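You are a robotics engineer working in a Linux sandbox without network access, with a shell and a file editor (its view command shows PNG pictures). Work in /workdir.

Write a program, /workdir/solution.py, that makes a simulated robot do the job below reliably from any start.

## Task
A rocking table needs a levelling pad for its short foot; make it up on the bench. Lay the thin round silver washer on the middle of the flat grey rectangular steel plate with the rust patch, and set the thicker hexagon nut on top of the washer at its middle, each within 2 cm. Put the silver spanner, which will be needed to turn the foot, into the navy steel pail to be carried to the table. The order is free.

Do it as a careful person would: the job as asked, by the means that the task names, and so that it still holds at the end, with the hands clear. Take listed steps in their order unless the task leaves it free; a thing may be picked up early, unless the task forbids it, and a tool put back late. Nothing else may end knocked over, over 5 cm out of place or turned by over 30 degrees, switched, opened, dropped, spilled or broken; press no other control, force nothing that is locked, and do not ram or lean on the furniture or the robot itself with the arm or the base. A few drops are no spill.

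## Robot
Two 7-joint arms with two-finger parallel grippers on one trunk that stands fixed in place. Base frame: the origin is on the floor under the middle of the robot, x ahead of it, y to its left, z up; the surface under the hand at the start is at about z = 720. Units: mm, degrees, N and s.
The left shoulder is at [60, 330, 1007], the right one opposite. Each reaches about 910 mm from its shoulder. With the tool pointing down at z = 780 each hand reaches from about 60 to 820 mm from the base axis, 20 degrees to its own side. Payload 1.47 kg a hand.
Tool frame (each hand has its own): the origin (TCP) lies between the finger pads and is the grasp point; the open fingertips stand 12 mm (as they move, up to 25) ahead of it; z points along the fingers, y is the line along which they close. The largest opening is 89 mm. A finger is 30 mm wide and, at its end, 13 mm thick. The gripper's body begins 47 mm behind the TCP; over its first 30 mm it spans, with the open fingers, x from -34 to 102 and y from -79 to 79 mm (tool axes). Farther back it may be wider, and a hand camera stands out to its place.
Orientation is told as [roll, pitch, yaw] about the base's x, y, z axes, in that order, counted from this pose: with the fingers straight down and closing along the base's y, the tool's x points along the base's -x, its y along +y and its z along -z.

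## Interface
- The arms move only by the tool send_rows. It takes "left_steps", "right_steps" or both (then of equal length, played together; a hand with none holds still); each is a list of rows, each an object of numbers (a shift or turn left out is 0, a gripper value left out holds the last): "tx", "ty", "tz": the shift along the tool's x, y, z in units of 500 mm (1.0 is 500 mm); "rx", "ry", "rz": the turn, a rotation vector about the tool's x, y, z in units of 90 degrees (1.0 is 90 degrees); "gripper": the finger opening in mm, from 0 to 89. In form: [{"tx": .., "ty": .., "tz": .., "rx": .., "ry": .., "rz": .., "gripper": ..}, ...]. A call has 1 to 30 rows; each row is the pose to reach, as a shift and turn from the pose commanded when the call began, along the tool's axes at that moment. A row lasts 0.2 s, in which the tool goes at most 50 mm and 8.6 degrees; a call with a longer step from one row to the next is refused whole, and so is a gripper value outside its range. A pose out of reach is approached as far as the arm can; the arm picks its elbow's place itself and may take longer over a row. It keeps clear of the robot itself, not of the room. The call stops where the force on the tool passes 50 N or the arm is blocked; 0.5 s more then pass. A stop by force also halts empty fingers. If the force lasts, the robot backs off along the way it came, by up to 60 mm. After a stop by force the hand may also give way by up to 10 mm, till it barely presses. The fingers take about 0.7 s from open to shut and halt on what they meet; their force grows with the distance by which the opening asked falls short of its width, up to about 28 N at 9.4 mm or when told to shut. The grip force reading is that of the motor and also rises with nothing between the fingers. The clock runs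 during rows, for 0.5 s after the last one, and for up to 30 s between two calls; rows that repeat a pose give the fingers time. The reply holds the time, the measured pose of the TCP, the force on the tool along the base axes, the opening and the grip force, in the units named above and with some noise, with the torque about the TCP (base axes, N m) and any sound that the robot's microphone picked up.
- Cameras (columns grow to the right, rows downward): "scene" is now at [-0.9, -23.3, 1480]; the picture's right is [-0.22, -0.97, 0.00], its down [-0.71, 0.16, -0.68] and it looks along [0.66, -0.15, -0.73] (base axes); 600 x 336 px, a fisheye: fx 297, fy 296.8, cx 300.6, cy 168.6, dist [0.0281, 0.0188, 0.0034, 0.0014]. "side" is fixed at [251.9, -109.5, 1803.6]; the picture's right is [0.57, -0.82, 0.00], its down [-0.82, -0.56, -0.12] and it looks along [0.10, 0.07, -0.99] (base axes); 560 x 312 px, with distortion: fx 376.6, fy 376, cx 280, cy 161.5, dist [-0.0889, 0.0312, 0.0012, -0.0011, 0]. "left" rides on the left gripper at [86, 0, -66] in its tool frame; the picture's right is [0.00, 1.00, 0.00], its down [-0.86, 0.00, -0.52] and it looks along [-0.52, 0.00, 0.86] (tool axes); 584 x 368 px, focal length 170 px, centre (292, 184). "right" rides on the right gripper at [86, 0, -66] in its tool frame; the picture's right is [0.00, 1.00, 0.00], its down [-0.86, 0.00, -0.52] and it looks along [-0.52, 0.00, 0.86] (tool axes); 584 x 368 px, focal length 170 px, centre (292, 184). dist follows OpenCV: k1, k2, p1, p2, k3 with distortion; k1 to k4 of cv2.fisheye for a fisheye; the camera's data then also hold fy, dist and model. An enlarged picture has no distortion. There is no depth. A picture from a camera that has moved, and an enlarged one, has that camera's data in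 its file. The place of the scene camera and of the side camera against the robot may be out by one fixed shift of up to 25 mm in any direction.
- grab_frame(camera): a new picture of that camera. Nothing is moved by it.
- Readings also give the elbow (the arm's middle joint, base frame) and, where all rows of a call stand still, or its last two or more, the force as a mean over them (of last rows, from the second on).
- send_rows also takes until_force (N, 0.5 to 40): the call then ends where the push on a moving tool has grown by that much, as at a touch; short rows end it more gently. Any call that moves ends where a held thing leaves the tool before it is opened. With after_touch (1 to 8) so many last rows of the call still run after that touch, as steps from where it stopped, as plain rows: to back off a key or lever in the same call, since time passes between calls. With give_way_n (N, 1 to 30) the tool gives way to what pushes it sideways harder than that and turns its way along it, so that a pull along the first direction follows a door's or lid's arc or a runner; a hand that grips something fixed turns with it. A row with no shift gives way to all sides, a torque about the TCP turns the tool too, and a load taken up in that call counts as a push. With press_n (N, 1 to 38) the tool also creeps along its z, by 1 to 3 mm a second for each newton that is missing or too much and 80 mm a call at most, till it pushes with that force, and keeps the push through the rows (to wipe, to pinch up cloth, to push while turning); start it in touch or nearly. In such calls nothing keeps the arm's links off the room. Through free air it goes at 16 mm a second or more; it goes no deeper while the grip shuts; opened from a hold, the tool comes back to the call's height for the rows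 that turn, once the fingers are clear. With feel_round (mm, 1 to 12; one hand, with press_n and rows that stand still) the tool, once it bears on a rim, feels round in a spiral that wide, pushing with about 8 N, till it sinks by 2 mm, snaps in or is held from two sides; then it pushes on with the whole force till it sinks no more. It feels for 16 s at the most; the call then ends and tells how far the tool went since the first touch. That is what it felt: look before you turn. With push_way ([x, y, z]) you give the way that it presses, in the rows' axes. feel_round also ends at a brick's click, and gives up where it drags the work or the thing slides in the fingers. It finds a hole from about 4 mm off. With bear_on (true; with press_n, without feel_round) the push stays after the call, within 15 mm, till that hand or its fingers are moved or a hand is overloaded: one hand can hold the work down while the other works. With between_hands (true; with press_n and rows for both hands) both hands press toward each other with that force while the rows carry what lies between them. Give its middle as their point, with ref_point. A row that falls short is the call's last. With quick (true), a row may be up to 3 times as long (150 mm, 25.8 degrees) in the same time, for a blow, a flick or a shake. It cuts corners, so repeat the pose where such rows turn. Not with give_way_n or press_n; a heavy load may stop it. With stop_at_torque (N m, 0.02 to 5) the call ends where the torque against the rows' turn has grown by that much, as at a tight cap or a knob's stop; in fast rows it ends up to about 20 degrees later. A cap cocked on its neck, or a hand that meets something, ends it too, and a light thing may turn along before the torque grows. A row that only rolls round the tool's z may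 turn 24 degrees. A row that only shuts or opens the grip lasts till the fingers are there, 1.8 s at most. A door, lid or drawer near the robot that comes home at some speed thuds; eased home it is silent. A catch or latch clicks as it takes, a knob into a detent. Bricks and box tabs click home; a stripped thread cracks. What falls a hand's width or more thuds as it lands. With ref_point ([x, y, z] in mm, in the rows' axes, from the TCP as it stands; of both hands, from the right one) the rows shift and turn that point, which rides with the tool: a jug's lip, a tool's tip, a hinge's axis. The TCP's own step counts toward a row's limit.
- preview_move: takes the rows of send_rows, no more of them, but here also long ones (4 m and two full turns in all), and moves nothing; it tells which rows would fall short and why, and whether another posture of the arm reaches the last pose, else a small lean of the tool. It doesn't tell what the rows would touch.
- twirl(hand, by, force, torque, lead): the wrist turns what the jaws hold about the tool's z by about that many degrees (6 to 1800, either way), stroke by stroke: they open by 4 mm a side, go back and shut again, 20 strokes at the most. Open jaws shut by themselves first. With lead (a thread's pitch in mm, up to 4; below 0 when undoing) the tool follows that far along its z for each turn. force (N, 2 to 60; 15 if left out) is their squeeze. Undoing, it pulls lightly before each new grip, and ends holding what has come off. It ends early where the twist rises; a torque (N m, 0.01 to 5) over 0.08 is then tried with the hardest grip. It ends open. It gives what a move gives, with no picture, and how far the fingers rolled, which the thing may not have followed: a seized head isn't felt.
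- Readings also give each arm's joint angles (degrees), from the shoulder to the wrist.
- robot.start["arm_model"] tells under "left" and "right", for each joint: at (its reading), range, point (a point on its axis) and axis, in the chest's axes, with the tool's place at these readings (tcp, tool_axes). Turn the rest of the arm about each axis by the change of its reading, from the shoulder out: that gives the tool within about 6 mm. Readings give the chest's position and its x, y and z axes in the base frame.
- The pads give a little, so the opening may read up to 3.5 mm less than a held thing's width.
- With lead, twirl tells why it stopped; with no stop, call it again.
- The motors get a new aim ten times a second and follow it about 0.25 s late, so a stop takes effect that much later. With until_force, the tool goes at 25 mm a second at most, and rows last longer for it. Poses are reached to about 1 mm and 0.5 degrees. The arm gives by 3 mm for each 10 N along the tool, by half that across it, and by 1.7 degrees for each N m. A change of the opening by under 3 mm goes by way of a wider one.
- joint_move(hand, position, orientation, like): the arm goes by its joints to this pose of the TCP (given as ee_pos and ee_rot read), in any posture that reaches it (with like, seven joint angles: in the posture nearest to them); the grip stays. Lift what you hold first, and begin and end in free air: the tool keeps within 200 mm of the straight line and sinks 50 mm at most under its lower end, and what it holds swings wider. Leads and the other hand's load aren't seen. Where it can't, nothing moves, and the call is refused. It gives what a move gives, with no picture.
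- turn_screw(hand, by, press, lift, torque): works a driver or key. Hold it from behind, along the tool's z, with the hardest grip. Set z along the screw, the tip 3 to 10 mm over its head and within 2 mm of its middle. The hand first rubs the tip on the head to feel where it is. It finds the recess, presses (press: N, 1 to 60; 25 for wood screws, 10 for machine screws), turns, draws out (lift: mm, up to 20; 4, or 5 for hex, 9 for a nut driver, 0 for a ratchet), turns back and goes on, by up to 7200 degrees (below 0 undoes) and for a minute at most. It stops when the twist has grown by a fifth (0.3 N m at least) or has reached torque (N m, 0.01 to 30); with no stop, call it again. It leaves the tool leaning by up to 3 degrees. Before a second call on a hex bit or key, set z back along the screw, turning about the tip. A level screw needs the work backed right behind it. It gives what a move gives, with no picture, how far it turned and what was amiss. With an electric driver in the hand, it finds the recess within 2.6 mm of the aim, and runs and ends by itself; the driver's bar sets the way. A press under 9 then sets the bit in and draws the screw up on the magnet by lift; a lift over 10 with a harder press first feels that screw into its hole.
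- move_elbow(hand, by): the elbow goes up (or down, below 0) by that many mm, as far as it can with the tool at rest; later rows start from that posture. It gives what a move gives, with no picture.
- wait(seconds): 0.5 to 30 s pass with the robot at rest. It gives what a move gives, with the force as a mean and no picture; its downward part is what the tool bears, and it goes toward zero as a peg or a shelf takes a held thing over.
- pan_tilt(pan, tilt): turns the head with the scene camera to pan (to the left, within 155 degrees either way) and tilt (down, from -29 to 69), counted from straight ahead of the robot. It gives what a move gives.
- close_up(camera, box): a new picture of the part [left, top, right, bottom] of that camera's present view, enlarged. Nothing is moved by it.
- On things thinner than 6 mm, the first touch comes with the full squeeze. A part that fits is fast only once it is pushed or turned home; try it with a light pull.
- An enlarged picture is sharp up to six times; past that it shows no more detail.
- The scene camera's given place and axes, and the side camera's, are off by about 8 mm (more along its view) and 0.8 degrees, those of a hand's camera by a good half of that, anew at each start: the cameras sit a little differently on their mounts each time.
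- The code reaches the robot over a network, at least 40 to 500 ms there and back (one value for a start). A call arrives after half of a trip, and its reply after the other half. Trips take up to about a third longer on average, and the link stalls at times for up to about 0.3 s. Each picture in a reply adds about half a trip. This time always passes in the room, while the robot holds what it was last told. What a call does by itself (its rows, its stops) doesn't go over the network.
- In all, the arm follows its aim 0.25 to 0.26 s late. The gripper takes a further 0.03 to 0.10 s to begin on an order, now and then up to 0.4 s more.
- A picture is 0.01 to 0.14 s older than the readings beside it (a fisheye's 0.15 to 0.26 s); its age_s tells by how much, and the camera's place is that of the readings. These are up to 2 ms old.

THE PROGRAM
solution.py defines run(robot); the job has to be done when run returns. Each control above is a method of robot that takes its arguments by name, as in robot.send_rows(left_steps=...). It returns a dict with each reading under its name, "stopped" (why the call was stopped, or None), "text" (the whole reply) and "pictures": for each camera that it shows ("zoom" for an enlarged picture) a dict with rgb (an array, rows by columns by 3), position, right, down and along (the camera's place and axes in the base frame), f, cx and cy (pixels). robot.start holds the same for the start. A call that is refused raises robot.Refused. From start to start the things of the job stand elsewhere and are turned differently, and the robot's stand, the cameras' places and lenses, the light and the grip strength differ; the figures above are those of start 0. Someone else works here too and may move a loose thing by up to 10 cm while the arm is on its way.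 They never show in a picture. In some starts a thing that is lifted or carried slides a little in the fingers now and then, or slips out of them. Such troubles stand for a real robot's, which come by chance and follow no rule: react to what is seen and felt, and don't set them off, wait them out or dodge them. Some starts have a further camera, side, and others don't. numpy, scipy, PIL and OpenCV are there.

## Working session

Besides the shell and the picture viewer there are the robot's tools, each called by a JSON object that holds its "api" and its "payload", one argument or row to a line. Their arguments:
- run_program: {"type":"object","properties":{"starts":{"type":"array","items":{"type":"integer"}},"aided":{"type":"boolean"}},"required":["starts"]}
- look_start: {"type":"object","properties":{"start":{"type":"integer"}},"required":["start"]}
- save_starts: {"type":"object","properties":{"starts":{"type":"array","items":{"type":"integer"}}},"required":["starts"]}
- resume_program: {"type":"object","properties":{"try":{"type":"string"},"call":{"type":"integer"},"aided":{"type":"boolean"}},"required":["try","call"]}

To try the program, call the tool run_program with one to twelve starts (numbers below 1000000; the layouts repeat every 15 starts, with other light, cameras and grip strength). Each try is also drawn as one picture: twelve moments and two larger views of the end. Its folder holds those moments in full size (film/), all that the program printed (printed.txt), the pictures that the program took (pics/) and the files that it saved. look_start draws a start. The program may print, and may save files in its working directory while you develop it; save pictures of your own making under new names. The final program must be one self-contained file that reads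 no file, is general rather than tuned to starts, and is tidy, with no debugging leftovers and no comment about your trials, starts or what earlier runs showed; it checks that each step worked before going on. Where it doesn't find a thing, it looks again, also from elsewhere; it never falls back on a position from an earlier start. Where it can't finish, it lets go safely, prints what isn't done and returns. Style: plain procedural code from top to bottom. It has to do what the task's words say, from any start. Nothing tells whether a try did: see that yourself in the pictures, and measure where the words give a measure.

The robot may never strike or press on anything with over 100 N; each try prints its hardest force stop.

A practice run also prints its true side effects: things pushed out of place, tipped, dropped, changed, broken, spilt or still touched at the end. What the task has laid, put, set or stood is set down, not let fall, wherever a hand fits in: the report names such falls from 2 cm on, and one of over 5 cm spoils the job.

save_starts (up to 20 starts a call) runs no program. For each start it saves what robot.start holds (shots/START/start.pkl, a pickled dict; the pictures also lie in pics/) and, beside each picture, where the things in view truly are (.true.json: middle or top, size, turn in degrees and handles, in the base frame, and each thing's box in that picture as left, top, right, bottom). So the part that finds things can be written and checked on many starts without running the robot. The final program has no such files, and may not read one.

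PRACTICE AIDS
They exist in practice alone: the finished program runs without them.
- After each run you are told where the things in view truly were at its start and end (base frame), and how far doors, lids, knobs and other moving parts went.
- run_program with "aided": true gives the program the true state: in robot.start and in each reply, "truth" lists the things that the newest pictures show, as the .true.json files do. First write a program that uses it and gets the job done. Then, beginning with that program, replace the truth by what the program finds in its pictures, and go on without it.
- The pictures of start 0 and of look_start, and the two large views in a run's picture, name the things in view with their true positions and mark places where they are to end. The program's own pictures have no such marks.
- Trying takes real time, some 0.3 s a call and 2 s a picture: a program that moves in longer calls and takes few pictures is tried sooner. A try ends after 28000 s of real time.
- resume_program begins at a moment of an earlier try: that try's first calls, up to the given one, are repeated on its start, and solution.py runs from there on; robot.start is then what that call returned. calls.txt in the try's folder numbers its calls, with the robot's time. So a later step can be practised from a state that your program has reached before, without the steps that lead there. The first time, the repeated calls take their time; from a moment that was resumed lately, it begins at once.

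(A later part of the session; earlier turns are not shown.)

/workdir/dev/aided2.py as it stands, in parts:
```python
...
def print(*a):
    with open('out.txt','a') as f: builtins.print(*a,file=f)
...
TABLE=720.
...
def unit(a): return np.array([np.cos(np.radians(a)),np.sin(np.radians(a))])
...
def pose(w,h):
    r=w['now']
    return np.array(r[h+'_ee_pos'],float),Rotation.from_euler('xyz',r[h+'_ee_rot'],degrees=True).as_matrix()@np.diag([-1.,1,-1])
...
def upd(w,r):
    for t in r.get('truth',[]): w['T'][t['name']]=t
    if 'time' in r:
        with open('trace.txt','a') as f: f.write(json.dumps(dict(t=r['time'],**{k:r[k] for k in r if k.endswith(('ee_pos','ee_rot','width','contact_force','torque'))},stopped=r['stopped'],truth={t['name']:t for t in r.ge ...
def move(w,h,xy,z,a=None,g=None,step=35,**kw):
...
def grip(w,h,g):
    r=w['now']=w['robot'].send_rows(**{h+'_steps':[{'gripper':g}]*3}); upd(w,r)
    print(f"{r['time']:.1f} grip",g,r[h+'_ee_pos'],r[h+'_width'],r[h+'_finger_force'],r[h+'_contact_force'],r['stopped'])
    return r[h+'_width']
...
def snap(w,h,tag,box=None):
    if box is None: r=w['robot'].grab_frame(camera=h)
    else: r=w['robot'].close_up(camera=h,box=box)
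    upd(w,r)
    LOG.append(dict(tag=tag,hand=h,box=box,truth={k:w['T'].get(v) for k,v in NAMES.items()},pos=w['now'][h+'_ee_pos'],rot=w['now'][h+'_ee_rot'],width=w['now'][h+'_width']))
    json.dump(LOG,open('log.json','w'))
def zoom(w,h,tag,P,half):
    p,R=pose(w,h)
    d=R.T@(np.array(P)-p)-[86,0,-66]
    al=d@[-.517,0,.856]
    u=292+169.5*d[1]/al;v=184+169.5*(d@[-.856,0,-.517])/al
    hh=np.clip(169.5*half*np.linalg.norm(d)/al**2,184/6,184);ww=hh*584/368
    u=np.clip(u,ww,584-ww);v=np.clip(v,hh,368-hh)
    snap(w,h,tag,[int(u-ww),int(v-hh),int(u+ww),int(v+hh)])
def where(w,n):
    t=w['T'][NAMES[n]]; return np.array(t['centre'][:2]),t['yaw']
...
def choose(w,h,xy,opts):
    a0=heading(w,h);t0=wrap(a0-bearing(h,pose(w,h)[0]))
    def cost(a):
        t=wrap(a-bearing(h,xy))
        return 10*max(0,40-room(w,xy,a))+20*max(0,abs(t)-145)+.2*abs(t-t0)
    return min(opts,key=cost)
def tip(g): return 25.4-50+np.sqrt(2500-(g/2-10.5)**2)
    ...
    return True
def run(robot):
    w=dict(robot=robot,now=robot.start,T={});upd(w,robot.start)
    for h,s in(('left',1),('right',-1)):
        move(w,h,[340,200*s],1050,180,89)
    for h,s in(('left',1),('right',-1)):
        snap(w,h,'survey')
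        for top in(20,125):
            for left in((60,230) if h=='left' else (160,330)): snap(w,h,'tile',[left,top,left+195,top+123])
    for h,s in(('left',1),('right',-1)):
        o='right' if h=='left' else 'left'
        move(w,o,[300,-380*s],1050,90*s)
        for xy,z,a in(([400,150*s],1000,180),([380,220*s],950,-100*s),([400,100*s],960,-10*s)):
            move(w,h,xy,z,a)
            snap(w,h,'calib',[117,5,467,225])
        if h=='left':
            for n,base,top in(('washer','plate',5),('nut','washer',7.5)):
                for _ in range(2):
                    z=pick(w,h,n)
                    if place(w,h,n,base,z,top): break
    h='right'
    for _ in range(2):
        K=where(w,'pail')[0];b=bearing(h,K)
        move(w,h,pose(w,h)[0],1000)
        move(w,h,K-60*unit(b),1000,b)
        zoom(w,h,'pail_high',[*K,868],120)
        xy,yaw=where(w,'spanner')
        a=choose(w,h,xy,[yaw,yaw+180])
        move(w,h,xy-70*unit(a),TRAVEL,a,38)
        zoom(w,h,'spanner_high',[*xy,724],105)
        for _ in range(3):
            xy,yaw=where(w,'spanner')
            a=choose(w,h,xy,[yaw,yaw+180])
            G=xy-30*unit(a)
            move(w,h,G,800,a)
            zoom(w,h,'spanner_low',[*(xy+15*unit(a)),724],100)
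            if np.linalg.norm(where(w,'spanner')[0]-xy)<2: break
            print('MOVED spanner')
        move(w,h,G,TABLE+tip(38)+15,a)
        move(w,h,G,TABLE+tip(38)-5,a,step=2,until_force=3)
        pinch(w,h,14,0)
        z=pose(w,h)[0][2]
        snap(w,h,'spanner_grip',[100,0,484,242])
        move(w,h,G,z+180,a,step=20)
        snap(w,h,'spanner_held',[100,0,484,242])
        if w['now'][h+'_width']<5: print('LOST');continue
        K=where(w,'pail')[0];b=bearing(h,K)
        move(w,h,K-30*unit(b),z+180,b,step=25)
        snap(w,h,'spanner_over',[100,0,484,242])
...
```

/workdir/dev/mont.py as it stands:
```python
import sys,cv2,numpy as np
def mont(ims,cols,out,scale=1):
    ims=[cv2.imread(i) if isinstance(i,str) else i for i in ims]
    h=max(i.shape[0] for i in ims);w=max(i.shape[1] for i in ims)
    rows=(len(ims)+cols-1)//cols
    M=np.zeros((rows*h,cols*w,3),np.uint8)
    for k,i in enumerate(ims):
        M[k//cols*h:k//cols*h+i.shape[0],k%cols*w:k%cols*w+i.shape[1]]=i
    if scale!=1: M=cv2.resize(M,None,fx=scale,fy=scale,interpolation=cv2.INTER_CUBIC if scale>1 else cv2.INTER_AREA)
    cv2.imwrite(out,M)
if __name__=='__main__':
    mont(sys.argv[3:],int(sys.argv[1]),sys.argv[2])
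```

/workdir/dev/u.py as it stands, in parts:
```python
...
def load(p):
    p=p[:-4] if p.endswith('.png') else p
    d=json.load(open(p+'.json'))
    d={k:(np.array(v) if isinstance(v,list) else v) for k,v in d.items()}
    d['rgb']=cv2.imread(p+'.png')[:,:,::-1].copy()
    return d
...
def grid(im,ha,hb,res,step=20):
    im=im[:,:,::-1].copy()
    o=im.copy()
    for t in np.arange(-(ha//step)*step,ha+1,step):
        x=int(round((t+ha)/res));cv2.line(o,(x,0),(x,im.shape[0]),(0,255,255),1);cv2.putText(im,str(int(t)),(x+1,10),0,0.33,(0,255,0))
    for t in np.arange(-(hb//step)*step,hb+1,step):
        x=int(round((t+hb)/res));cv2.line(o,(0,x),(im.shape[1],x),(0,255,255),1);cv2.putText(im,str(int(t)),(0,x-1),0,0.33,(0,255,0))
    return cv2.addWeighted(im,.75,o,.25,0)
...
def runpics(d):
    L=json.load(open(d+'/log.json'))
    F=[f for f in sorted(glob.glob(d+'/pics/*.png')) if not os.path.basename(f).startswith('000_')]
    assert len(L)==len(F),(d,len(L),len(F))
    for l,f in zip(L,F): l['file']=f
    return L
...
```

{"api": "run_program", "payload": {
  "starts": [8,9,10,11,12,13,14],
  "aided": true
}}

```text
start 8: the program ran to its end; ended at 115 s after 94 calls; force stops 0; side effects: none; picture: runs/008_start8/film.png
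truly, at the start (base frame, mm): washer middle [397.0, 240.0, 721.0], turned -24.0 degrees; steel hanger plate middle [471.0, 35.0, 722.0], turned 50.0 degrees; nut middle [258.0, 90.0, 724.0], turned 105.0 degrees; spanner middle [296.0, -140.0, 724.0], turned 150.0 degrees; navy steel pail middle [644.0, -184.0, 795.0], turned -84.0 degrees
truly, at the end (base frame, mm): washer middle [468.0, 33.0, 726.0], turned -36.0 degrees; steel hanger plate middle [471.0, 35.0, 722.0], turned 50.0 degrees; nut middle [466.0, 33.0, 732.0], turned 120.0 degrees; spanner middle [643.0, -185.0, 728.0], turned -165.0 degrees; navy steel pail middle [644.0, -184.0, 795.0], turned -84.0 degrees; copper exhaust gasket middle [700.0, 50.0, 722.0], turned -90.0 degrees; maroon rag middle [859.0, -76.0, 736.0]; dirty old bolt middle [808.0, -412.0, 727.0], turned -70.0 degrees; exhaust paint lid middle [625.0, 105.0, 722.0], turned -90.0 degrees; dirty old bolt middle [838.0, -383.0, 727.0], turned -8.0 degrees; blue oil seal middle [917.0, -240.0, 722.0], turned -90.0 degrees; bolt middle [750.0, 110.0, 729.0], turned -93.0 degrees

start 9: the program ran to its end; ended at 113 s after 90 calls; force stops 0; side effects: none; picture: runs/008_start9/film.png
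truly, at the start (base frame, mm): washer middle [376.0, 130.0, 721.0], turned -64.0 degrees; steel hanger plate middle [530.0, 105.0, 722.0], turned -115.0 degrees; nut middle [345.0, 59.0, 724.0], turned 111.0 degrees; spanner middle [418.0, -26.0, 724.0], turned 169.0 degrees; navy steel pail middle [694.0, -97.0, 795.0], turned -91.0 degrees; chrome heat shield middle [675.0, 235.0, 728.0], turned -76.0 degrees
truly, at the end (base frame, mm): washer middle [507.0, 113.0, 726.0], turned -38.0 degrees; steel hanger plate middle [530.0, 105.0, 722.0], turned -115.0 degrees; nut middle [508.0, 113.0, 732.0], turned 130.0 degrees; spanner middle [694.0, -96.0, 728.0], turned -158.0 degrees; navy steel pail middle [694.0, -97.0, 795.0], turned -91.0 degrees; copper exhaust gasket middle [750.0, 50.0, 722.0], turned -90.0 degrees; plaster chip middle [830.0, -221.0, 721.0], turned -89.0 degrees; exhaust paint lid middle [675.0, 105.0, 722.0], turned -90.0 degrees; maroon rag middle [909.0, -76.0, 736.0]; bolt middle [800.0, 110.0, 729.0], turned -93.0 degrees; bolt middle [840.0, 120.0, 729.0], turned -103.0 degrees; chrome heat shield middle [675.0, 235.0, 728.0], turned -76.0 degrees

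start 10: the program ran to its end; ended at 122 s after 97 calls; force stops 0; side effects: none; picture: runs/008_start10/film.png
truly, at the start (base frame, mm): washer middle [425.0, 214.0, 721.0], turned -136.0 degrees; steel hanger plate middle [559.0, 117.0, 722.0], turned 74.0 degrees; nut middle [390.0, 188.0, 724.0], turned 35.0 degrees; spanner middle [327.0, -167.0, 724.0], turned 157.0 degrees; navy steel pail middle [680.0, -208.0, 795.0], turned -101.0 degrees
truly, at the end (base frame, mm): washer middle [510.0, 142.0, 721.0], turned -129.0 degrees; steel hanger plate middle [559.0, 117.0, 722.0], turned 74.0 degrees; nut middle [508.0, 143.0, 727.0], turned 40.0 degrees; spanner middle [680.0, -209.0, 728.0], turned -168.0 degrees; navy steel pail middle [680.0, -208.0, 795.0], turned -101.0 degrees; copper exhaust gasket middle [750.0, 50.0, 722.0], turned -90.0 degrees; dirty old bolt middle [858.0, -412.0, 727.0], turned -70.0 degrees; dirty old bolt middle [888.0, -383.0, 727.0], turned -8.0 degrees; maroon rag middle [909.0, -76.0, 736.0]; exhaust paint lid middle [675.0, 105.0, 722.0], turned -90.0 degrees

start 11: the program ran to its end; ended at 166 s after 105 calls; force stops 0; side effects: none; picture: runs/008_start11/film.png
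truly, at the start (base frame, mm): washer middle [264.0, 133.0, 721.0], turned 104.0 degrees; steel hanger plate middle [418.0, 63.0, 722.0], turned -36.0 degrees; nut middle [225.0, 6.0, 724.0], turned 102.0 degrees; spanner middle [276.0, -291.0, 724.0], turned 93.0 degrees; navy steel pail middle [473.0, -181.0, 795.0], turned 83.0 degrees
truly, at the end (base frame, mm): washer middle [416.0, 62.0, 726.0], turned 114.0 degrees; steel hanger plate middle [418.0, 63.0, 722.0], turned -36.0 degrees; nut middle [414.0, 64.0, 732.0], turned 140.0 degrees; spanner middle [473.0, -178.0, 728.0], turned 21.0 degrees; navy steel pail middle [473.0, -181.0, 795.0], turned 83.0 degrees

start 12: the program ran to its end; ended at 139 s after 104 calls; force stops 0; side effects: none; picture: runs/008_start12/film.png
truly, at the start (base frame, mm): washer middle [348.0, 286.0, 721.0], turned 132.0 degrees; steel hanger plate middle [479.0, 117.0, 722.0], turned -179.0 degrees; nut middle [285.0, 132.0, 724.0], turned -87.0 degrees; spanner middle [298.0, -204.0, 724.0], turned 70.0 degrees; navy steel pail middle [511.0, -173.0, 795.0], turned -155.0 degrees
truly, at the end (base frame, mm): washer middle [478.0, 117.0, 726.0], turned 92.0 degrees; steel hanger plate middle [479.0, 117.0, 722.0], turned -179.0 degrees; nut middle [476.0, 117.0, 732.0], turned -70.0 degrees; spanner middle [511.0, -174.0, 728.0], turned 20.0 degrees; navy steel pail middle [511.0, -173.0, 795.0], turned -155.0 degrees; exhaust paint lid middle [625.0, 105.0, 722.0], turned -90.0 degrees; copper exhaust gasket middle [700.0, 50.0, 722.0], turned -90.0 degrees

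start 13: the program ran to its end; ended at 152 s after 104 calls; force stops 0; side effects: none; picture: runs/008_start13/film.png
truly, at the start (base frame, mm): washer middle [326.0, 254.0, 721.0], turned -126.0 degrees; steel hanger plate middle [415.0, 203.0, 722.0], turned 101.0 degrees; nut middle [263.0, 72.0, 724.0], turned 10.0 degrees; spanner middle [325.0, -40.0, 724.0], turned 108.0 degrees; navy steel pail middle [623.0, -205.0, 795.0], turned -7.0 degrees
truly, at the end (base frame, mm): washer middle [413.0, 202.0, 726.0], turned -115.0 degrees; steel hanger plate middle [415.0, 203.0, 722.0], turned 101.0 degrees; nut middle [414.0, 202.0, 732.0], turned 40.0 degrees; spanner middle [624.0, -203.0, 728.0], turned 13.0 degrees; navy steel pail middle [623.0, -205.0, 795.0], turned -7.0 degrees; copper exhaust gasket middle [700.0, 50.0, 722.0], turned -90.0 degrees; dirty old bolt middle [808.0, -412.0, 727.0], turned -70.0 degrees; maroon rag middle [859.0, -76.0, 736.0]; dirty old bolt middle [838.0, -383.0, 727.0], turned -8.0 degrees; exhaust paint lid middle [625.0, 105.0, 722.0], turned -90.0 degrees; blue oil seal middle [917.0, -240.0, 722.0], turned -90.0 degrees

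start 14: the program ran to its end; ended at 111 s after 90 calls; force stops 0; side effects: none; picture: runs/008_start14/film.png
truly, at the start (base frame, mm): washer middle [324.0, 125.0, 721.0], turned -83.0 degrees; steel hanger plate middle [468.0, 63.0, 722.0], turned 85.0 degrees; nut middle [271.0, 47.0, 724.0], turned -64.0 degrees; spanner middle [291.0, -168.0, 724.0], turned 137.0 degrees; navy steel pail middle [521.0, -148.0, 795.0], turned -43.0 degrees
truly, at the end (base frame, mm): washer middle [467.0, 63.0, 726.0], turned -83.0 degrees; steel hanger plate middle [468.0, 63.0, 722.0], turned 85.0 degrees; nut middle [467.0, 63.0, 732.0], turned -40.0 degrees; spanner middle [521.0, -147.0, 728.0], turned -158.0 degrees; navy steel pail middle [521.0, -148.0, 795.0], turned -43.0 degrees; exhaust paint lid middle [625.0, 105.0, 722.0], turned -90.0 degrees; copper exhaust gasket middle [700.0, 50.0, 722.0], turned -90.0 degrees
```

```bash
cd /workdir; python3 dev/trace.py runs/008_start* | grep -v "washer slid.* w 1[56]"| cut -c1-170; grep -h "pinch" runs/00[78]*/out.txt | awk '{print $6,$7,$10}' | tr '\n' ';'; echo; grep -h "stopped\|short" runs/00[78]*/out.txt | grep -v "force on the tool changed" | cut -c1-220; sed -n '/103\.[0-9]/,$p' runs/007_start1/out.txt | cut -c1-170 | tail -12
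```

```text
== runs/008_start10
  29.7-31.7 washer left hand [425. 214. 769.] [510. 142. 721.] tilt 0 [518.8, 132.4, 794.1] stopped in row 5 (left hand): the held thing left the tool; 
== runs/008_start11
  59.6-61.6 nut moved [225.   6. 724.] [245. -49. 724.] tilt 0 [226.2, 8.0, 751.2] 
  61.6-63.6 nut moved [245. -49. 724.] [255. -78. 724.] tilt 0 [226.5, 6.1, 744.4] stopped in row 5 (left hand): the force on the tool changed 
== runs/008_start12
  23.5-25.0 washer moved [348. 286. 721.] [402. 272. 722.] tilt 1 [348.4, 285.2, 752.6] 
  25.0-27.1 washer moved [402. 272. 722.] [435. 264. 721.] tilt 0 [348.7, 285.0, 744.6] stopped in row 7 (left hand): the force on the tool changed 
== runs/008_start13
  25.2-26.7 washer moved [326. 254. 721.] [290. 266. 722.] tilt 2 [325.8, 253.5, 752.3] 
  26.7-29.0 washer moved [290. 266. 722.] [247. 280. 721.] tilt 0 [325.8, 254.5, 744.4] stopped in row 7 (left hand): the force on the tool changed 
  130.5-134.5 spanner slid [29.2 -0.7 21.9] [29.4 -0.4 25.3] tilt 1 8 z 904.0 899.0 w 13.1
  142.9-145.0 spanner slid [29.  -0.5 24.3] [30.1 -1.1 22.6] tilt 6 1 z 736.0 728.0 w 13.1
== runs/008_start14
  102.8-104.9 spanner slid [28.9  1.5 23.5] [29.5  0.7 21.1] tilt 2 1 z 735.0 728.0 w 15.1
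== runs/008_start8
  20.2-21.2 washer moved [399. 238. 721.] [440. 192. 721.] tilt 0 [413.0, 221.0, 789.5] 
== runs/008_start9
  29.1-30.6 washer left hand [509. 103. 770.] [506. 111. 726.] tilt 0 [515.7, 105.8, 783.3] stopped in row 2 (left hand): the held thing left the tool; 
0.0 22.9 2.2];23.9 26.9 4.9];15.6 21.6 -0.1];15.0 27.8 3.4];15.0 27.9 2.4];0.1 19.5 4.9];23.6 22.7 6.6];15.9 23.2 -0.1];13.2 16.2 4.1];23.5 27.4 11.0];15.8 27.0 0.1];13.0 18.1 2.0];23.9 24.4 5.5];16.1 27.0 -0.7];13.0 18.2 3.2];23.6 26.9 5.0];15.9 20.6 0.0];13.4 28.1 2.8];23.6 27.2 6.0];15.8 26.6 -0.1];15.2 24.7 2.8];0.4 23.2 3.2];23.8 27.0 6.5];15.9 21.3 -0.6];13.2 17.7 4.3];23.7 23.8 5.1];0.0 18.3 0.5];16.2 18.1 -0.6];14.9 23.7 3.3];23.9 26.5 6.0];0.0 21.0 -0.5];15.9 28.1 0.2];13.2 28.0 4.2];0.0 23.1 2.7];23.8 26.4 5.5];16.1 27.6 0.4];13.3 27.7 3.4];0.0 22.0 0.7];24.0 23.2 8.5];16.6 26.6 0.6];13.1 18.7 3.1];23.2 26.7 5.9];15.8 26.9 0.2];15.1 28.2 4.0];23.9 25.8 6.2];15.9 27.2 0.0];15.2 27.9 3.3];23.7 27.4 6.4];16.0 26.9 0.3];15.3 28.1 2.2];
47.4 move left [320.  233.  795.2] 10 err [ -0.1  -0.3 -22.7] -0.1 [-0.1, 0.2] 0.2 21.4 [-0.3, -0.4, -0.2] [ 13 -11   8 168   4  23  28] stopped in row 4 (left hand): the held thing left the tool; the commanded pose is n
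111.3 move right [ 629.8 -192.1  925.2] 14 err [-107.8  -18.4   -1.8] 39.3 [-0.6, -0.1] 0.0 23.0 [-0.3, 0.7, -0.3] [ 38   5 -24 119   3  57 -40] stopped in row 8 (right hand): the held thing left the tool; the commanded 
129.6 move right [ 446.8 -229.3  925.4] 78 err [  1.7  -0.1 -61. ] 0.3 [0.8, 0.5] 0.0 22.8 [0.5, -0.2, 1.8] [ 38  -5 -23 141  -3  43 -62] stopped in row 8 (right hand): the held thing left the tool; the commanded pose is
41.0 move left [437.  166.  758.1] 0 err [-21.2  -1.3  36.4] -0.2 [-0.1, -0.1] 0.0 23.1 [-0.5, -0.5, -0.5] [ 62   5 -37 145   6  31  20] stopped in row 1 (left hand): the held thing left the tool; the commanded pose is n
31.7 move left [539. 117. 795.] 0 err [-20.2  15.4  -0.9] 2.0 [0.0, -0.4] 0.1 19.5 [0.2, -0.3, 0.2] [ 30  21  -8 121   4  39  22] stopped in row 5 (left hand): the held thing left the tool; the commanded pose is now the 
30.6 move left [530.  105.  758.3] 0 err [-14.3   0.8  25. ] 0.3 [-0.1, 0.0] 0.0 21.7 [0.7, -0.3, -0.5] [ 43  24 -17 120  11  38  19] stopped in row 2 (left hand): the held thing left the tool; the commanded pose is now 
```

```bash
cd /workdir; python3 - <<'E'
s=open('dev/aided2.py').read()
s=s[:s.index("def run(robot)")]
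s+='''
def run(robot):
    w=dict(robot=robot,now=robot.start,T={});upd(w,robot.start)
    move(w,'right',[300,-380],1050,90)
    for h,n,size,reps in(('left','washer',24,8),('right','spanner',14,6)):
        if h=='right': move(w,'left',pose(w,'left')[0],950);move(w,'left',[300,380],1050,-90)
        home=where(w,n)[0]
        move(w,h,home,930,0,38)
        for k in range(reps):
            for _ in range(3):
                xy,yaw=where(w,n)
                a=0 if n=='washer' else choose(w,h,xy,[yaw,yaw+180])
                G=xy-(n=='spanner')*30*unit(a)
                move(w,h,G,790,a,36)
                move(w,h,G,TABLE+tip(38)+8,a,36)
                move(w,h,G,TABLE+tip(38)-5,a,step=2,until_force=3)
                if np.linalg.norm(where(w,n)[0]-xy)<2: break
                move(w,h,G,790,a,36);zoom(w,h,n+'_low',[*xy,722],100)
            z=pose(w,h)[0][2]
            end=0 if k%2==0 or n=='spanner' else size-5
            dz=1 if n=='washer' or k%2 else 0
            gs=[max(end,g) for g in(size+6,size+2,size-2,size-6,size-10,0,0)]
            w['now']=robot.send_rows(**{h+'_steps':[{'tz':dz/500}]*2+[{'tz':dz/500,'gripper':g} for g in gs]})
            w0=w['now'][h+'_width']
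            up=50 if n=='washer' else 180
            move(w,h,G,z+up,a,step=15)
            res=[]
            for d in([0,-60] if h=='left' else [-40,-60],[0,0])*2:
                r=w['now'];R=pose(w,h)[1];t=w['T'][n]
                res.append((r[h+'_width'],np.round(R.T@(np.array(t['centre'])-r[h+'_ee_pos']),1).tolist(),t['tilt']))
                if r[h+'_width']<size-4: break
                move(w,h,G+d,z+up,a)
            print('RES',n,end,dz,w0,r[h+'_finger_force'],'LOST' if w['now'][h+'_width']<size-4 else 'ok',res[0],res[-1],len(res))
            if w['now'][h+'_width']>size-4:
                move(w,h,G,z+10,a)
                move(w,h,G,z-5,a,step=2,until_force=3)
            grip(w,h,36)
            move(w,h,G,z+50,a,step=15)
            if k==0: snap(w,h,'x')
'''
open('solution.py','w').write(s)
E
```

```text
(no output)
```

{"api": "run_program", "payload": {
  "starts": [1,9,14],
  "aided": true
}}

```text
start 1: the program ran to its end; ended at 267 s after 143 calls; force stops 0; side effects: none; picture: runs/009_start1/film.png
truly, at the start (base frame, mm): washer middle [399.0, 180.0, 721.0], turned -7.0 degrees; steel hanger plate middle [475.0, 127.0, 722.0], turned -118.0 degrees; nut middle [339.0, -17.0, 724.0], turned 22.0 degrees; spanner middle [385.0, -204.0, 724.0], turned -79.0 degrees; navy steel pail middle [659.0, -185.0, 795.0], turned -72.0 degrees
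truly, at the end (base frame, mm): washer middle [415.0, 122.0, 721.0], turned 124.0 degrees; steel hanger plate middle [478.0, 134.0, 722.0], turned -121.0 degrees; nut middle [339.0, -17.0, 724.0], turned 22.0 degrees; spanner middle [352.0, -260.0, 724.0], turned -74.0 degrees; navy steel pail middle [659.0, -185.0, 795.0], turned -72.0 degrees

start 9: the program ran to its end; ended at 284 s after 172 calls; force stops 0; side effects: none; picture: runs/009_start9/film.png
truly, at the start (base frame, mm): washer middle [376.0, 130.0, 721.0], turned -64.0 degrees; steel hanger plate middle [530.0, 105.0, 722.0], turned -115.0 degrees; nut middle [345.0, 59.0, 724.0], turned 111.0 degrees; spanner middle [418.0, -26.0, 724.0], turned 169.0 degrees; navy steel pail middle [694.0, -97.0, 795.0], turned -91.0 degrees; chrome heat shield middle [675.0, 235.0, 728.0], turned -76.0 degrees
truly, at the end (base frame, mm): washer middle [372.0, 149.0, 721.0], turned -71.0 degrees; steel hanger plate middle [530.0, 105.0, 722.0], turned -115.0 degrees; nut middle [345.0, 59.0, 724.0], turned 111.0 degrees; spanner middle [469.0, -15.0, 724.0], turned 173.0 degrees; navy steel pail middle [694.0, -97.0, 795.0], turned -91.0 degrees; exhaust paint lid middle [675.0, 105.0, 722.0], turned -90.0 degrees; copper exhaust gasket middle [750.0, 50.0, 722.0], turned -90.0 degrees; chrome heat shield middle [675.0, 235.0, 728.0], turned -76.0 degrees; bolt middle [800.0, 110.0, 729.0], turned -93.0 degrees; bolt middle [840.0, 120.0, 729.0], turned -103.0 degrees; steel parts tray middle [810.0, 245.0, 734.0], turned -88.0 degrees; maroon rag middle [909.0, -76.0, 736.0]

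start 14: the program ran to its end; ended at 287 s after 180 calls; force stops 0; side effects: none; picture: runs/009_start14/film.png
truly, at the start (base frame, mm): washer middle [324.0, 125.0, 721.0], turned -83.0 degrees; steel hanger plate middle [468.0, 63.0, 722.0], turned 85.0 degrees; nut middle [271.0, 47.0, 724.0], turned -64.0 degrees; spanner middle [291.0, -168.0, 724.0], turned 137.0 degrees; navy steel pail middle [521.0, -148.0, 795.0], turned -43.0 degrees
truly, at the end (base frame, mm): washer middle [399.0, 47.0, 721.0], turned 81.0 degrees; steel hanger plate middle [468.0, 63.0, 722.0], turned 85.0 degrees; nut middle [271.0, 47.0, 724.0], turned -64.0 degrees; spanner middle [290.0, -171.0, 724.0], turned 140.0 degrees; navy steel pail middle [521.0, -148.0, 795.0], turned -43.0 degrees; exhaust paint lid middle [625.0, 105.0, 722.0], turned -90.0 degrees
```

```bash
cd /workdir; for d in runs/009*; do echo $d; grep RES $d/out.txt | cut -c5-; done
```

```text
runs/009_start1
washer 0 1 23.8 21.1 LOST (0.2, [-1.8, -8.6, 45.9], 0) (0.2, [-1.8, -8.6, 45.9], 0) 1
washer 19 1 23.9 14.7 ok (23.9, [-1.0, 0.3, 24.0], 0) (23.2, [-1.3, -0.3, 23.9], 0) 4
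washer 0 1 23.5 21.0 LOST (23.5, [0.2, 0.4, 23.9], 0) (0.0, [-29.1, 82.8, 70.8], 0) 2
washer 19 1 18.7 0.1 LOST (18.7, [0.9, 0.6, 77.1], 0) (18.7, [0.9, 0.6, 77.1], 0) 1
washer 0 1 0.1 21.2 LOST (0.1, [-0.5, 0.5, 78.6], 0) (0.1, [-0.5, 0.5, 78.6], 0) 1
washer 19 1 18.9 0.0 LOST (18.9, [0.6, 1.0, 76.7], 0) (18.9, [0.6, 1.0, 76.7], 0) 1
washer 0 1 0.1 22.9 LOST (0.1, [-0.6, -0.6, 77.5], 0) (0.1, [-0.6, -0.6, 77.5], 0) 1
washer 19 1 19.2 0.0 LOST (18.7, [1.0, 2.0, 77.1], 0) (18.7, [1.0, 2.0, 77.1], 0) 1
spanner 0 0 13.4 17.9 ok (13.4, [31.0, -0.3, 21.6], 1) (13.4, [30.2, -0.8, 21.7], 1) 4
spanner 0 1 13.3 22.9 LOST (0.1, [19.1, -0.4, 134.3], 1) (0.1, [19.1, -0.4, 134.3], 1) 1
spanner 0 0 13.1 17.7 ok (13.1, [30.3, -0.6, 21.6], 1) (13.1, [31.1, -1.2, 21.7], 1) 4
spanner 0 1 13.1 22.5 LOST (13.1, [31.8, -0.4, 22.4], 3) (0.1, [34.8, 1.7, 198.5], 1) 2
spanner 0 0 13.0 17.8 ok (13.0, [30.0, -0.6, 21.6], 1) (13.0, [30.3, -1.2, 21.6], 1) 4
spanner 0 1 13.0 17.7 ok (13.0, [29.7, -1.0, 21.2], 1) (13.0, [30.5, -0.9, 21.3], 1) 4
runs/009_start14
washer 0 1 23.6 26.7 ok (23.6, [0.5, -0.2, 23.9], 0) (23.6, [0.7, 0.3, 24.4], 0) 4
washer 19 1 24.1 17.7 ok (24.1, [-0.3, -0.6, 23.8], 0) (24.1, [-0.7, -0.3, 24.4], 0) 4
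washer 0 1 23.4 22.4 LOST (23.4, [-0.5, 0.1, 24.1], 0) (0.0, [1.6, -30.6, 75.1], 180) 4
washer 19 1 23.7 18.8 ok (23.7, [-0.7, 0.1, 24.3], 180) (23.7, [-0.8, -0.1, 24.3], 180) 4
washer 0 1 24.1 21.6 LOST (0.0, [-5.4, 10.0, 52.8], 180) (0.0, [-5.4, 10.0, 52.8], 180) 1
washer 19 1 23.8 18.4 ok (23.8, [-1.1, -0.2, 24.1], 180) (23.8, [-1.5, 0.3, 23.4], 180) 4
washer 0 1 23.6 22.9 LOST (0.0, [-4.0, 17.1, 55.2], 180) (0.0, [-4.0, 17.1, 55.2], 180) 1
washer 19 1 23.8 15.4 ok (23.8, [0.2, -0.4, 24.2], 180) (23.8, [-0.1, 0.2, 23.4], 180) 4
spanner 0 0 15.5 27.7 ok (15.5, [30.3, 0.5, 21.1], 0) (15.5, [29.7, 0.7, 21.4], 0) 4
spanner 0 1 15.3 27.6 ok (15.3, [28.8, 1.5, 21.3], 1) (15.3, [28.7, 1.1, 22.7], 1) 4
spanner 0 0 15.2 25.1 ok (15.2, [30.3, 1.2, 21.7], 1) (15.2, [29.8, 1.8, 21.5], 1) 4
spanner 0 1 15.1 28.2 ok (15.1, [29.4, 1.3, 21.5], 1) (15.1, [29.5, 1.3, 21.5], 0) 4
spanner 0 0 15.0 23.7 ok (15.0, [28.9, 0.7, 21.2], 0) (15.0, [28.8, 0.9, 21.1], 0) 4
spanner 0 1 15.5 28.3 ok (15.5, [29.9, 1.5, 21.2], 1) (15.5, [29.2, 1.5, 21.6], 0) 4
runs/009_start9
washer 0 1 24.0 22.6 LOST (0.0, [0.1, 7.3, 44.8], 0) (0.0, [0.1, 7.3, 44.8], 0) 1
washer 19 1 23.9 12.7 ok (23.9, [-0.4, 0.4, 23.6], 0) (23.9, [-1.0, -0.4, 23.9], 0) 4
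washer 0 1 23.5 22.8 LOST (0.1, [-3.4, -16.3, 51.4], 0) (0.1, [-3.4, -16.3, 51.4], 0) 1
washer 19 1 24.2 13.1 ok (24.2, [1.7, -0.5, 23.9], 0) (24.2, [1.3, -0.2, 24.0], 0) 4
washer 0 1 23.5 22.6 LOST (0.0, [-0.8, -8.0, 44.9], 0) (0.0, [-0.8, -8.0, 44.9], 0) 1
washer 19 1 23.4 12.6 ok (23.4, [-0.3, -0.4, 24.3], 0) (23.4, [-1.1, -0.1, 23.4], 1) 4
washer 0 1 23.7 20.1 LOST (0.0, [-2.0, -6.7, 42.4], 0) (0.0, [-2.0, -6.7, 42.4], 0) 1
washer 19 1 23.6 12.8 ok (23.6, [-0.3, 0.1, 23.5], 0) (23.6, [-0.9, 0.2, 24.3], 0) 4
spanner 0 0 13.1 23.8 ok (13.1, [30.0, -1.6, 22.1], 1) (13.1, [29.5, -0.8, 21.7], 1) 4
spanner 0 1 13.4 23.7 ok (13.4, [29.9, -0.9, 20.9], 1) (13.4, [30.8, -0.8, 21.0], 1) 4
spanner 0 0 13.0 28.0 ok (13.0, [29.9, -1.3, 20.9], 0) (13.0, [30.0, -1.2, 20.8], 0) 4
spanner 0 1 13.2 27.7 ok (13.2, [30.8, -0.2, 21.2], 1) (13.2, [31.5, -0.8, 21.6], 1) 4
spanner 0 0 13.5 28.4 ok (13.5, [31.2, -0.7, 21.0], 0) (13.5, [31.0, -1.0, 21.4], 1) 4
spanner 0 1 13.3 28.1 ok (13.3, [30.8, -1.0, 20.8], 1) (13.3, [30.1, -0.9, 21.4], 1) 4
```

```bash
cd /workdir; cat > dev/vis.py <<'E'
import numpy as np, cv2
from scipy.optimize import least_squares
from scipy.spatial.transform import Rotation
TABLE=720.
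def corrected(picture, mount):
    frame=np.column_stack([picture['right'],picture['down'],picture['along']])
    return dict(rgb=np.asarray(picture['rgb']),f=picture['f'],middle=np.array([picture['cx'],picture['cy']]),
                eye=np.asarray(picture['position'])+frame@mount[:3],
                frame=frame@Rotation.from_rotvec(mount[3:],degrees=True).as_matrix())
def to_pixel(view,points):
    local=(np.asarray(points,float)-view['eye'])@view['frame']
    return view['middle']+view['f']*local[...,:2]/np.maximum(local[...,2:],1e-3)
def to_plane(view,pixels,z):
    flat=(np.asarray(pixels,float)-view['middle'])/view['f']
    rays=np.concatenate([flat,np.ones_like(flat[...,:1])],-1)@view['frame'].T
    return view['eye'][:2]+rays[...,:2]*(z-view['eye'][2])/np.minimum(rays[...,2:],-1e-3)
def top_view(view,corner,shape,z,res):
    rows,cols=np.mgrid[:shape[0],:shape[1]]
    points=np.dstack([corner[0]+cols*res,corner[1]+rows*res,np.full(shape,z)])
    pixels=(to_pixel(view,points)-0.5).astype(np.float32)
    h,w=view['rgb'].shape[:2]
    seen=(pixels>=0).all(-1)&(pixels<=[w-1,h-1]).all(-1)
    return cv2.remap(view['rgb'],pixels,None,cv2.INTER_LINEAR,borderMode=cv2.BORDER_REPLICATE),seen
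def fit_mount(pictures,centre,half=200,res=1.0,verbose=False):
    mount=np.zeros(6)
    corner=np.asarray(centre)-half;size=int(2*half/res)
    for reach in(26,6):
        views=[corrected(p,mount) for p in pictures]
        maps=[]
        for v in views:
            rgb,seen=top_view(v,corner,(size,size),TABLE,res)
            g=np.log(rgb.mean(2,dtype=np.float32)+8)
            g=np.clip(cv2.GaussianBlur(g,(0,0),1.0)-cv2.GaussianBlur(g,(0,0),6),-.12,.12)
            maps.append((g,seen))
        pairs=[]
        P=20
        for a in range(len(views)):
            for b in range(a+1,len(views)):
                found=[]
                for r in range(P+reach,size-P-reach,20):
                    for c in range(P+reach,size-P-reach,20):
                        patch=np.s_[r-P:r+P+1,c-P:c+P+1]
                        if not(maps[a][1][patch].all() and maps[b][1][patch].all()): continue
                        s=cv2.matchTemplate(maps[b][0][r-P-reach:r+P+reach+1,c-P-reach:c+P+reach+1],maps[a][0][patch],cv2.TM_CCOEFF_NORMED)
                        _,best,_,(x,y)=cv2.minMaxLoc(s)
                        if best<.6 or not(0<x<2*reach and 0<y<2*reach): continue
                        dx=(s[y,x-1]-s[y,x+1])/(2*(s[y,x-1]+s[y,x+1]-2*best)-1e-9)
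                        dy=(s[y-1,x]-s[y+1,x])/(2*(s[y-1,x]+s[y+1,x]-2*best)-1e-9)
                        found.append([c,r,c+x+dx-reach,r+y+dy-reach])
                if found:
                    xy=np.array(found)*res+np.tile(corner,2)
                    z=np.full((len(xy),1),TABLE)
                    pairs.append((a,b,to_pixel(views[a],np.hstack([xy[:,:2],z])),to_pixel(views[b],np.hstack([xy[:,2:],z]))))
        def misfit(m):
            v=[corrected(p,m) for p in pictures]
            return np.concatenate([(to_plane(v[a],pa,TABLE)-to_plane(v[b],pb,TABLE)).ravel() for a,b,pa,pb in pairs]+[m/[10,10,10,1,1,1]])
        for scale in(4,1,.4):
            mount=least_squares(misfit,mount,loss='cauchy',f_scale=scale).x
        e=np.linalg.norm(misfit(mount)[:-6].reshape(-1,2),axis=1)
        if verbose: print('   ',[len(p[2]) for p in pairs],(e<1).sum(),np.median(e).round(2),mount.round(2))
    return mount
E
cat > dev/cal.py <<'E'
import sys,time;sys.path.insert(0,'/workdir/dev')
from u import *;from vis import *
M={}
for d in sorted(glob.glob('runs/005_*')+glob.glob('runs/00[78]_*')):
    L=runpics(d)
    for h in('left','right'):
        t=time.time()
        P=[load(l['file']) for l in L if l['tag']=='calib' and l['hand']==h]
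        m=fit_mount(P,[400,150 if h=='left' else -150],verbose=d.endswith(('t0','t2')))
        print(d,h,m.round(2),round(time.time()-t,1));M[d+h]=m.tolist()
json.dump(M,open('dev/mounts.json','w'))
E
python3 dev/cal.py
```

```text
    [180, 239, 164] 531 0.13 [-3.73  1.61  9.25 -0.4  -0.19  0.02]
    [168, 225, 168] 502 0.12 [-3.79  1.61  9.29 -0.4  -0.19  0.03]
runs/005_start0 left [-3.79  1.61  9.29 -0.4  -0.19  0.03] 1.2
    [195, 243, 184] 561 0.16 [-0.69 -0.33 -2.42 -0.28 -0.35  0.19]
    [223, 264, 204] 626 0.13 [-0.72 -0.3  -2.4  -0.27 -0.34  0.19]
runs/005_start0 right [-0.72 -0.3  -2.4  -0.27 -0.34  0.19] 1.2
runs/007_start1 left [ 0.08 -0.01  6.29 -0.13  0.05 -0.51] 1.3
runs/007_start1 right [ 0.01 -0.62 -4.33 -0.12 -0.65  0.65] 1.2
    [187, 237, 185] 529 0.21 [-0.8  -0.15 -4.77  0.23  0.26 -0.22]
    [217, 264, 213] 605 0.18 [-0.82 -0.13 -4.79  0.23  0.26 -0.21]
runs/007_start2 left [-0.82 -0.13 -4.79  0.23  0.26 -0.21] 1.2
    [158, 87, 70] 168 0.75 [ 0.13  0.57  3.46 -0.25 -0.27  0.11]
    [146, 85, 72] 216 0.21 [ 0.33  0.48  3.57 -0.26 -0.3   0.11]
runs/007_start2 right [ 0.33  0.48  3.57 -0.26 -0.3   0.11] 1.1
runs/007_start3 left [-3.26 -1.08  0.67  0.26 -0.06 -0.41] 1.3
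runs/007_start3 right [-0.2   0.66 -2.28 -0.11 -0.31  0.16] 1.2
runs/007_start4 left [-0.62  3.66  1.28 -0.16  0.35  0.21] 1.2
runs/007_start4 right [-0.67 -1.53  0.1   0.   -0.08  0.05] 1.2
runs/007_start5 left [ 4.59  0.56 -1.68 -0.41  0.1   0.39] 1.1
runs/007_start5 right [-2.64  0.65  3.07 -0.67  0.57  0.1 ] 1.2
runs/007_start6 left [ 3.86  0.23 -1.    0.62  0.12  0.31] 1.2
runs/007_start6 right [-1.53 -6.84 -0.83 -0.45 -0.33  0.09] 1.1
runs/007_start7 left [ 1.45  4.73  0.53 -0.23  0.39 -0.17] 1.3
runs/007_start7 right [ 0.99 -0.17 -6.55 -0.19  0.89 -0.06] 1.3
runs/008_start10 left [-1.78  4.42  2.8  -0.01 -0.02 -0.54] 1.3
runs/008_start10 right [ 0.33 -3.55 -6.84  0.06  0.2  -0.48] 1.3
runs/008_start11 left [-5.37  1.17 -5.78  0.2   0.57 -0.51] 1.3
runs/008_start11 right [ 7.08 -2.56 -2.4  -0.35  0.19  0.28] 1.2
runs/008_start12 left [-3.12  1.97  4.22  0.4   0.34 -0.67] 1.2
runs/008_start12 right [ 0.72 -3.93  0.89 -0.06 -0.33  0.01] 1.1
runs/008_start13 left [ 1.61 -0.95 -1.99 -0.11  0.39 -0.07] 1.1
runs/008_start13 right [ 0.32 -3.11  1.57 -0.03 -0.12  0.51] 1.2
runs/008_start14 left [ 6.99  3.5  -3.8   0.03 -0.43  0.43] 1.2
runs/008_start14 right [ 4.26  0.9   2.56 -0.45  0.18 -0.61] 1.2
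runs/008_start8 left [ 2.35 -1.74 -4.99  0.39 -0.16  0.11] 1.2
runs/008_start8 right [-2.96 -1.85  9.41 -0.18  0.11  0.62] 1.1
runs/008_start9 left [ -1.03  -1.99 -15.26  -0.06  -0.29   0.1 ] 1.2
runs/008_start9 right [ 1.62 -4.3  -1.    0.03  0.35  0.18] 1.1
```

```bash
cd /workdir; cat >> dev/u.py <<'E'
def dataset(pat=('runs/005_*','runs/00[78]_*')):
    M=json.load(open('/workdir/dev/mounts.json'));out=[]
    for d in sorted(sum([glob.glob(p) for p in pat],[])):
        for l in runpics(d):
            l['run']=d;l['mount']=np.array(M[d+l['hand']]);out.append(l)
    return out
def objview(v,t,z,ha,hb,res):
    import vis
    a=np.radians(t['yaw']);c=np.array([*t['centre'][:2],z])
    i=np.arange(-ha,ha+1e-6,res);j=np.arange(-hb,hb+1e-6,res)
    P=c+i[None,:,None]*np.array([np.cos(a),np.sin(a),0])+j[:,None,None]*np.array([-np.sin(a),np.cos(a),0])
    uv=(vis.to_pixel(v,P)-.5).astype(np.float32)
    return cv2.remap(v['rgb'],uv,None,cv2.INTER_LINEAR)
E
python3 - <<'E'
import sys;sys.path.insert(0,'dev')
from u import *;from vis import *
D=dataset()
V=lambda l:corrected(load(l['file']),l['mount'])
sp=[objview(V(l),l['truth']['spanner'],725,95,22,.11) for l in D if l['tag']=='spanner_low']
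a=grid(np.mean(sp,0).astype(np.uint8),95,22,.11,5)
pl=[objview(V(l),l['truth']['plate'],725,66,42,.2) for l in D if l['tag'] in('washer_placed_high',)and l['truth']['washer']['centre'][2]>724]
b=grid(np.mean(pl,0).astype(np.uint8),66,42,.2,10)
nu=[objview(V(l),l['truth']['nut'],727.5,14,14,.067) for l in D if l['tag']=='nut_high']
c=grid(np.mean(nu,0).astype(np.uint8),14,14,.067,2)
wa=[objview(V(l),l['truth']['washer'],722.5,14,14,.067) for l in D if l['tag']=='washer_high']
d=grid(np.mean(wa,0).astype(np.uint8),14,14,.067,2)
M=np.zeros((a.shape[0]+425,a.shape[1],3),np.uint8);M[:a.shape[0]]=a;y=a.shape[0];x=0
for i in(b,c,d): M[y:y+i.shape[0],x:x+i.shape[1]]=i;x+=i.shape[1]
cv2.imwrite('view/a.png',M)
E
```

```text
(no output)
```

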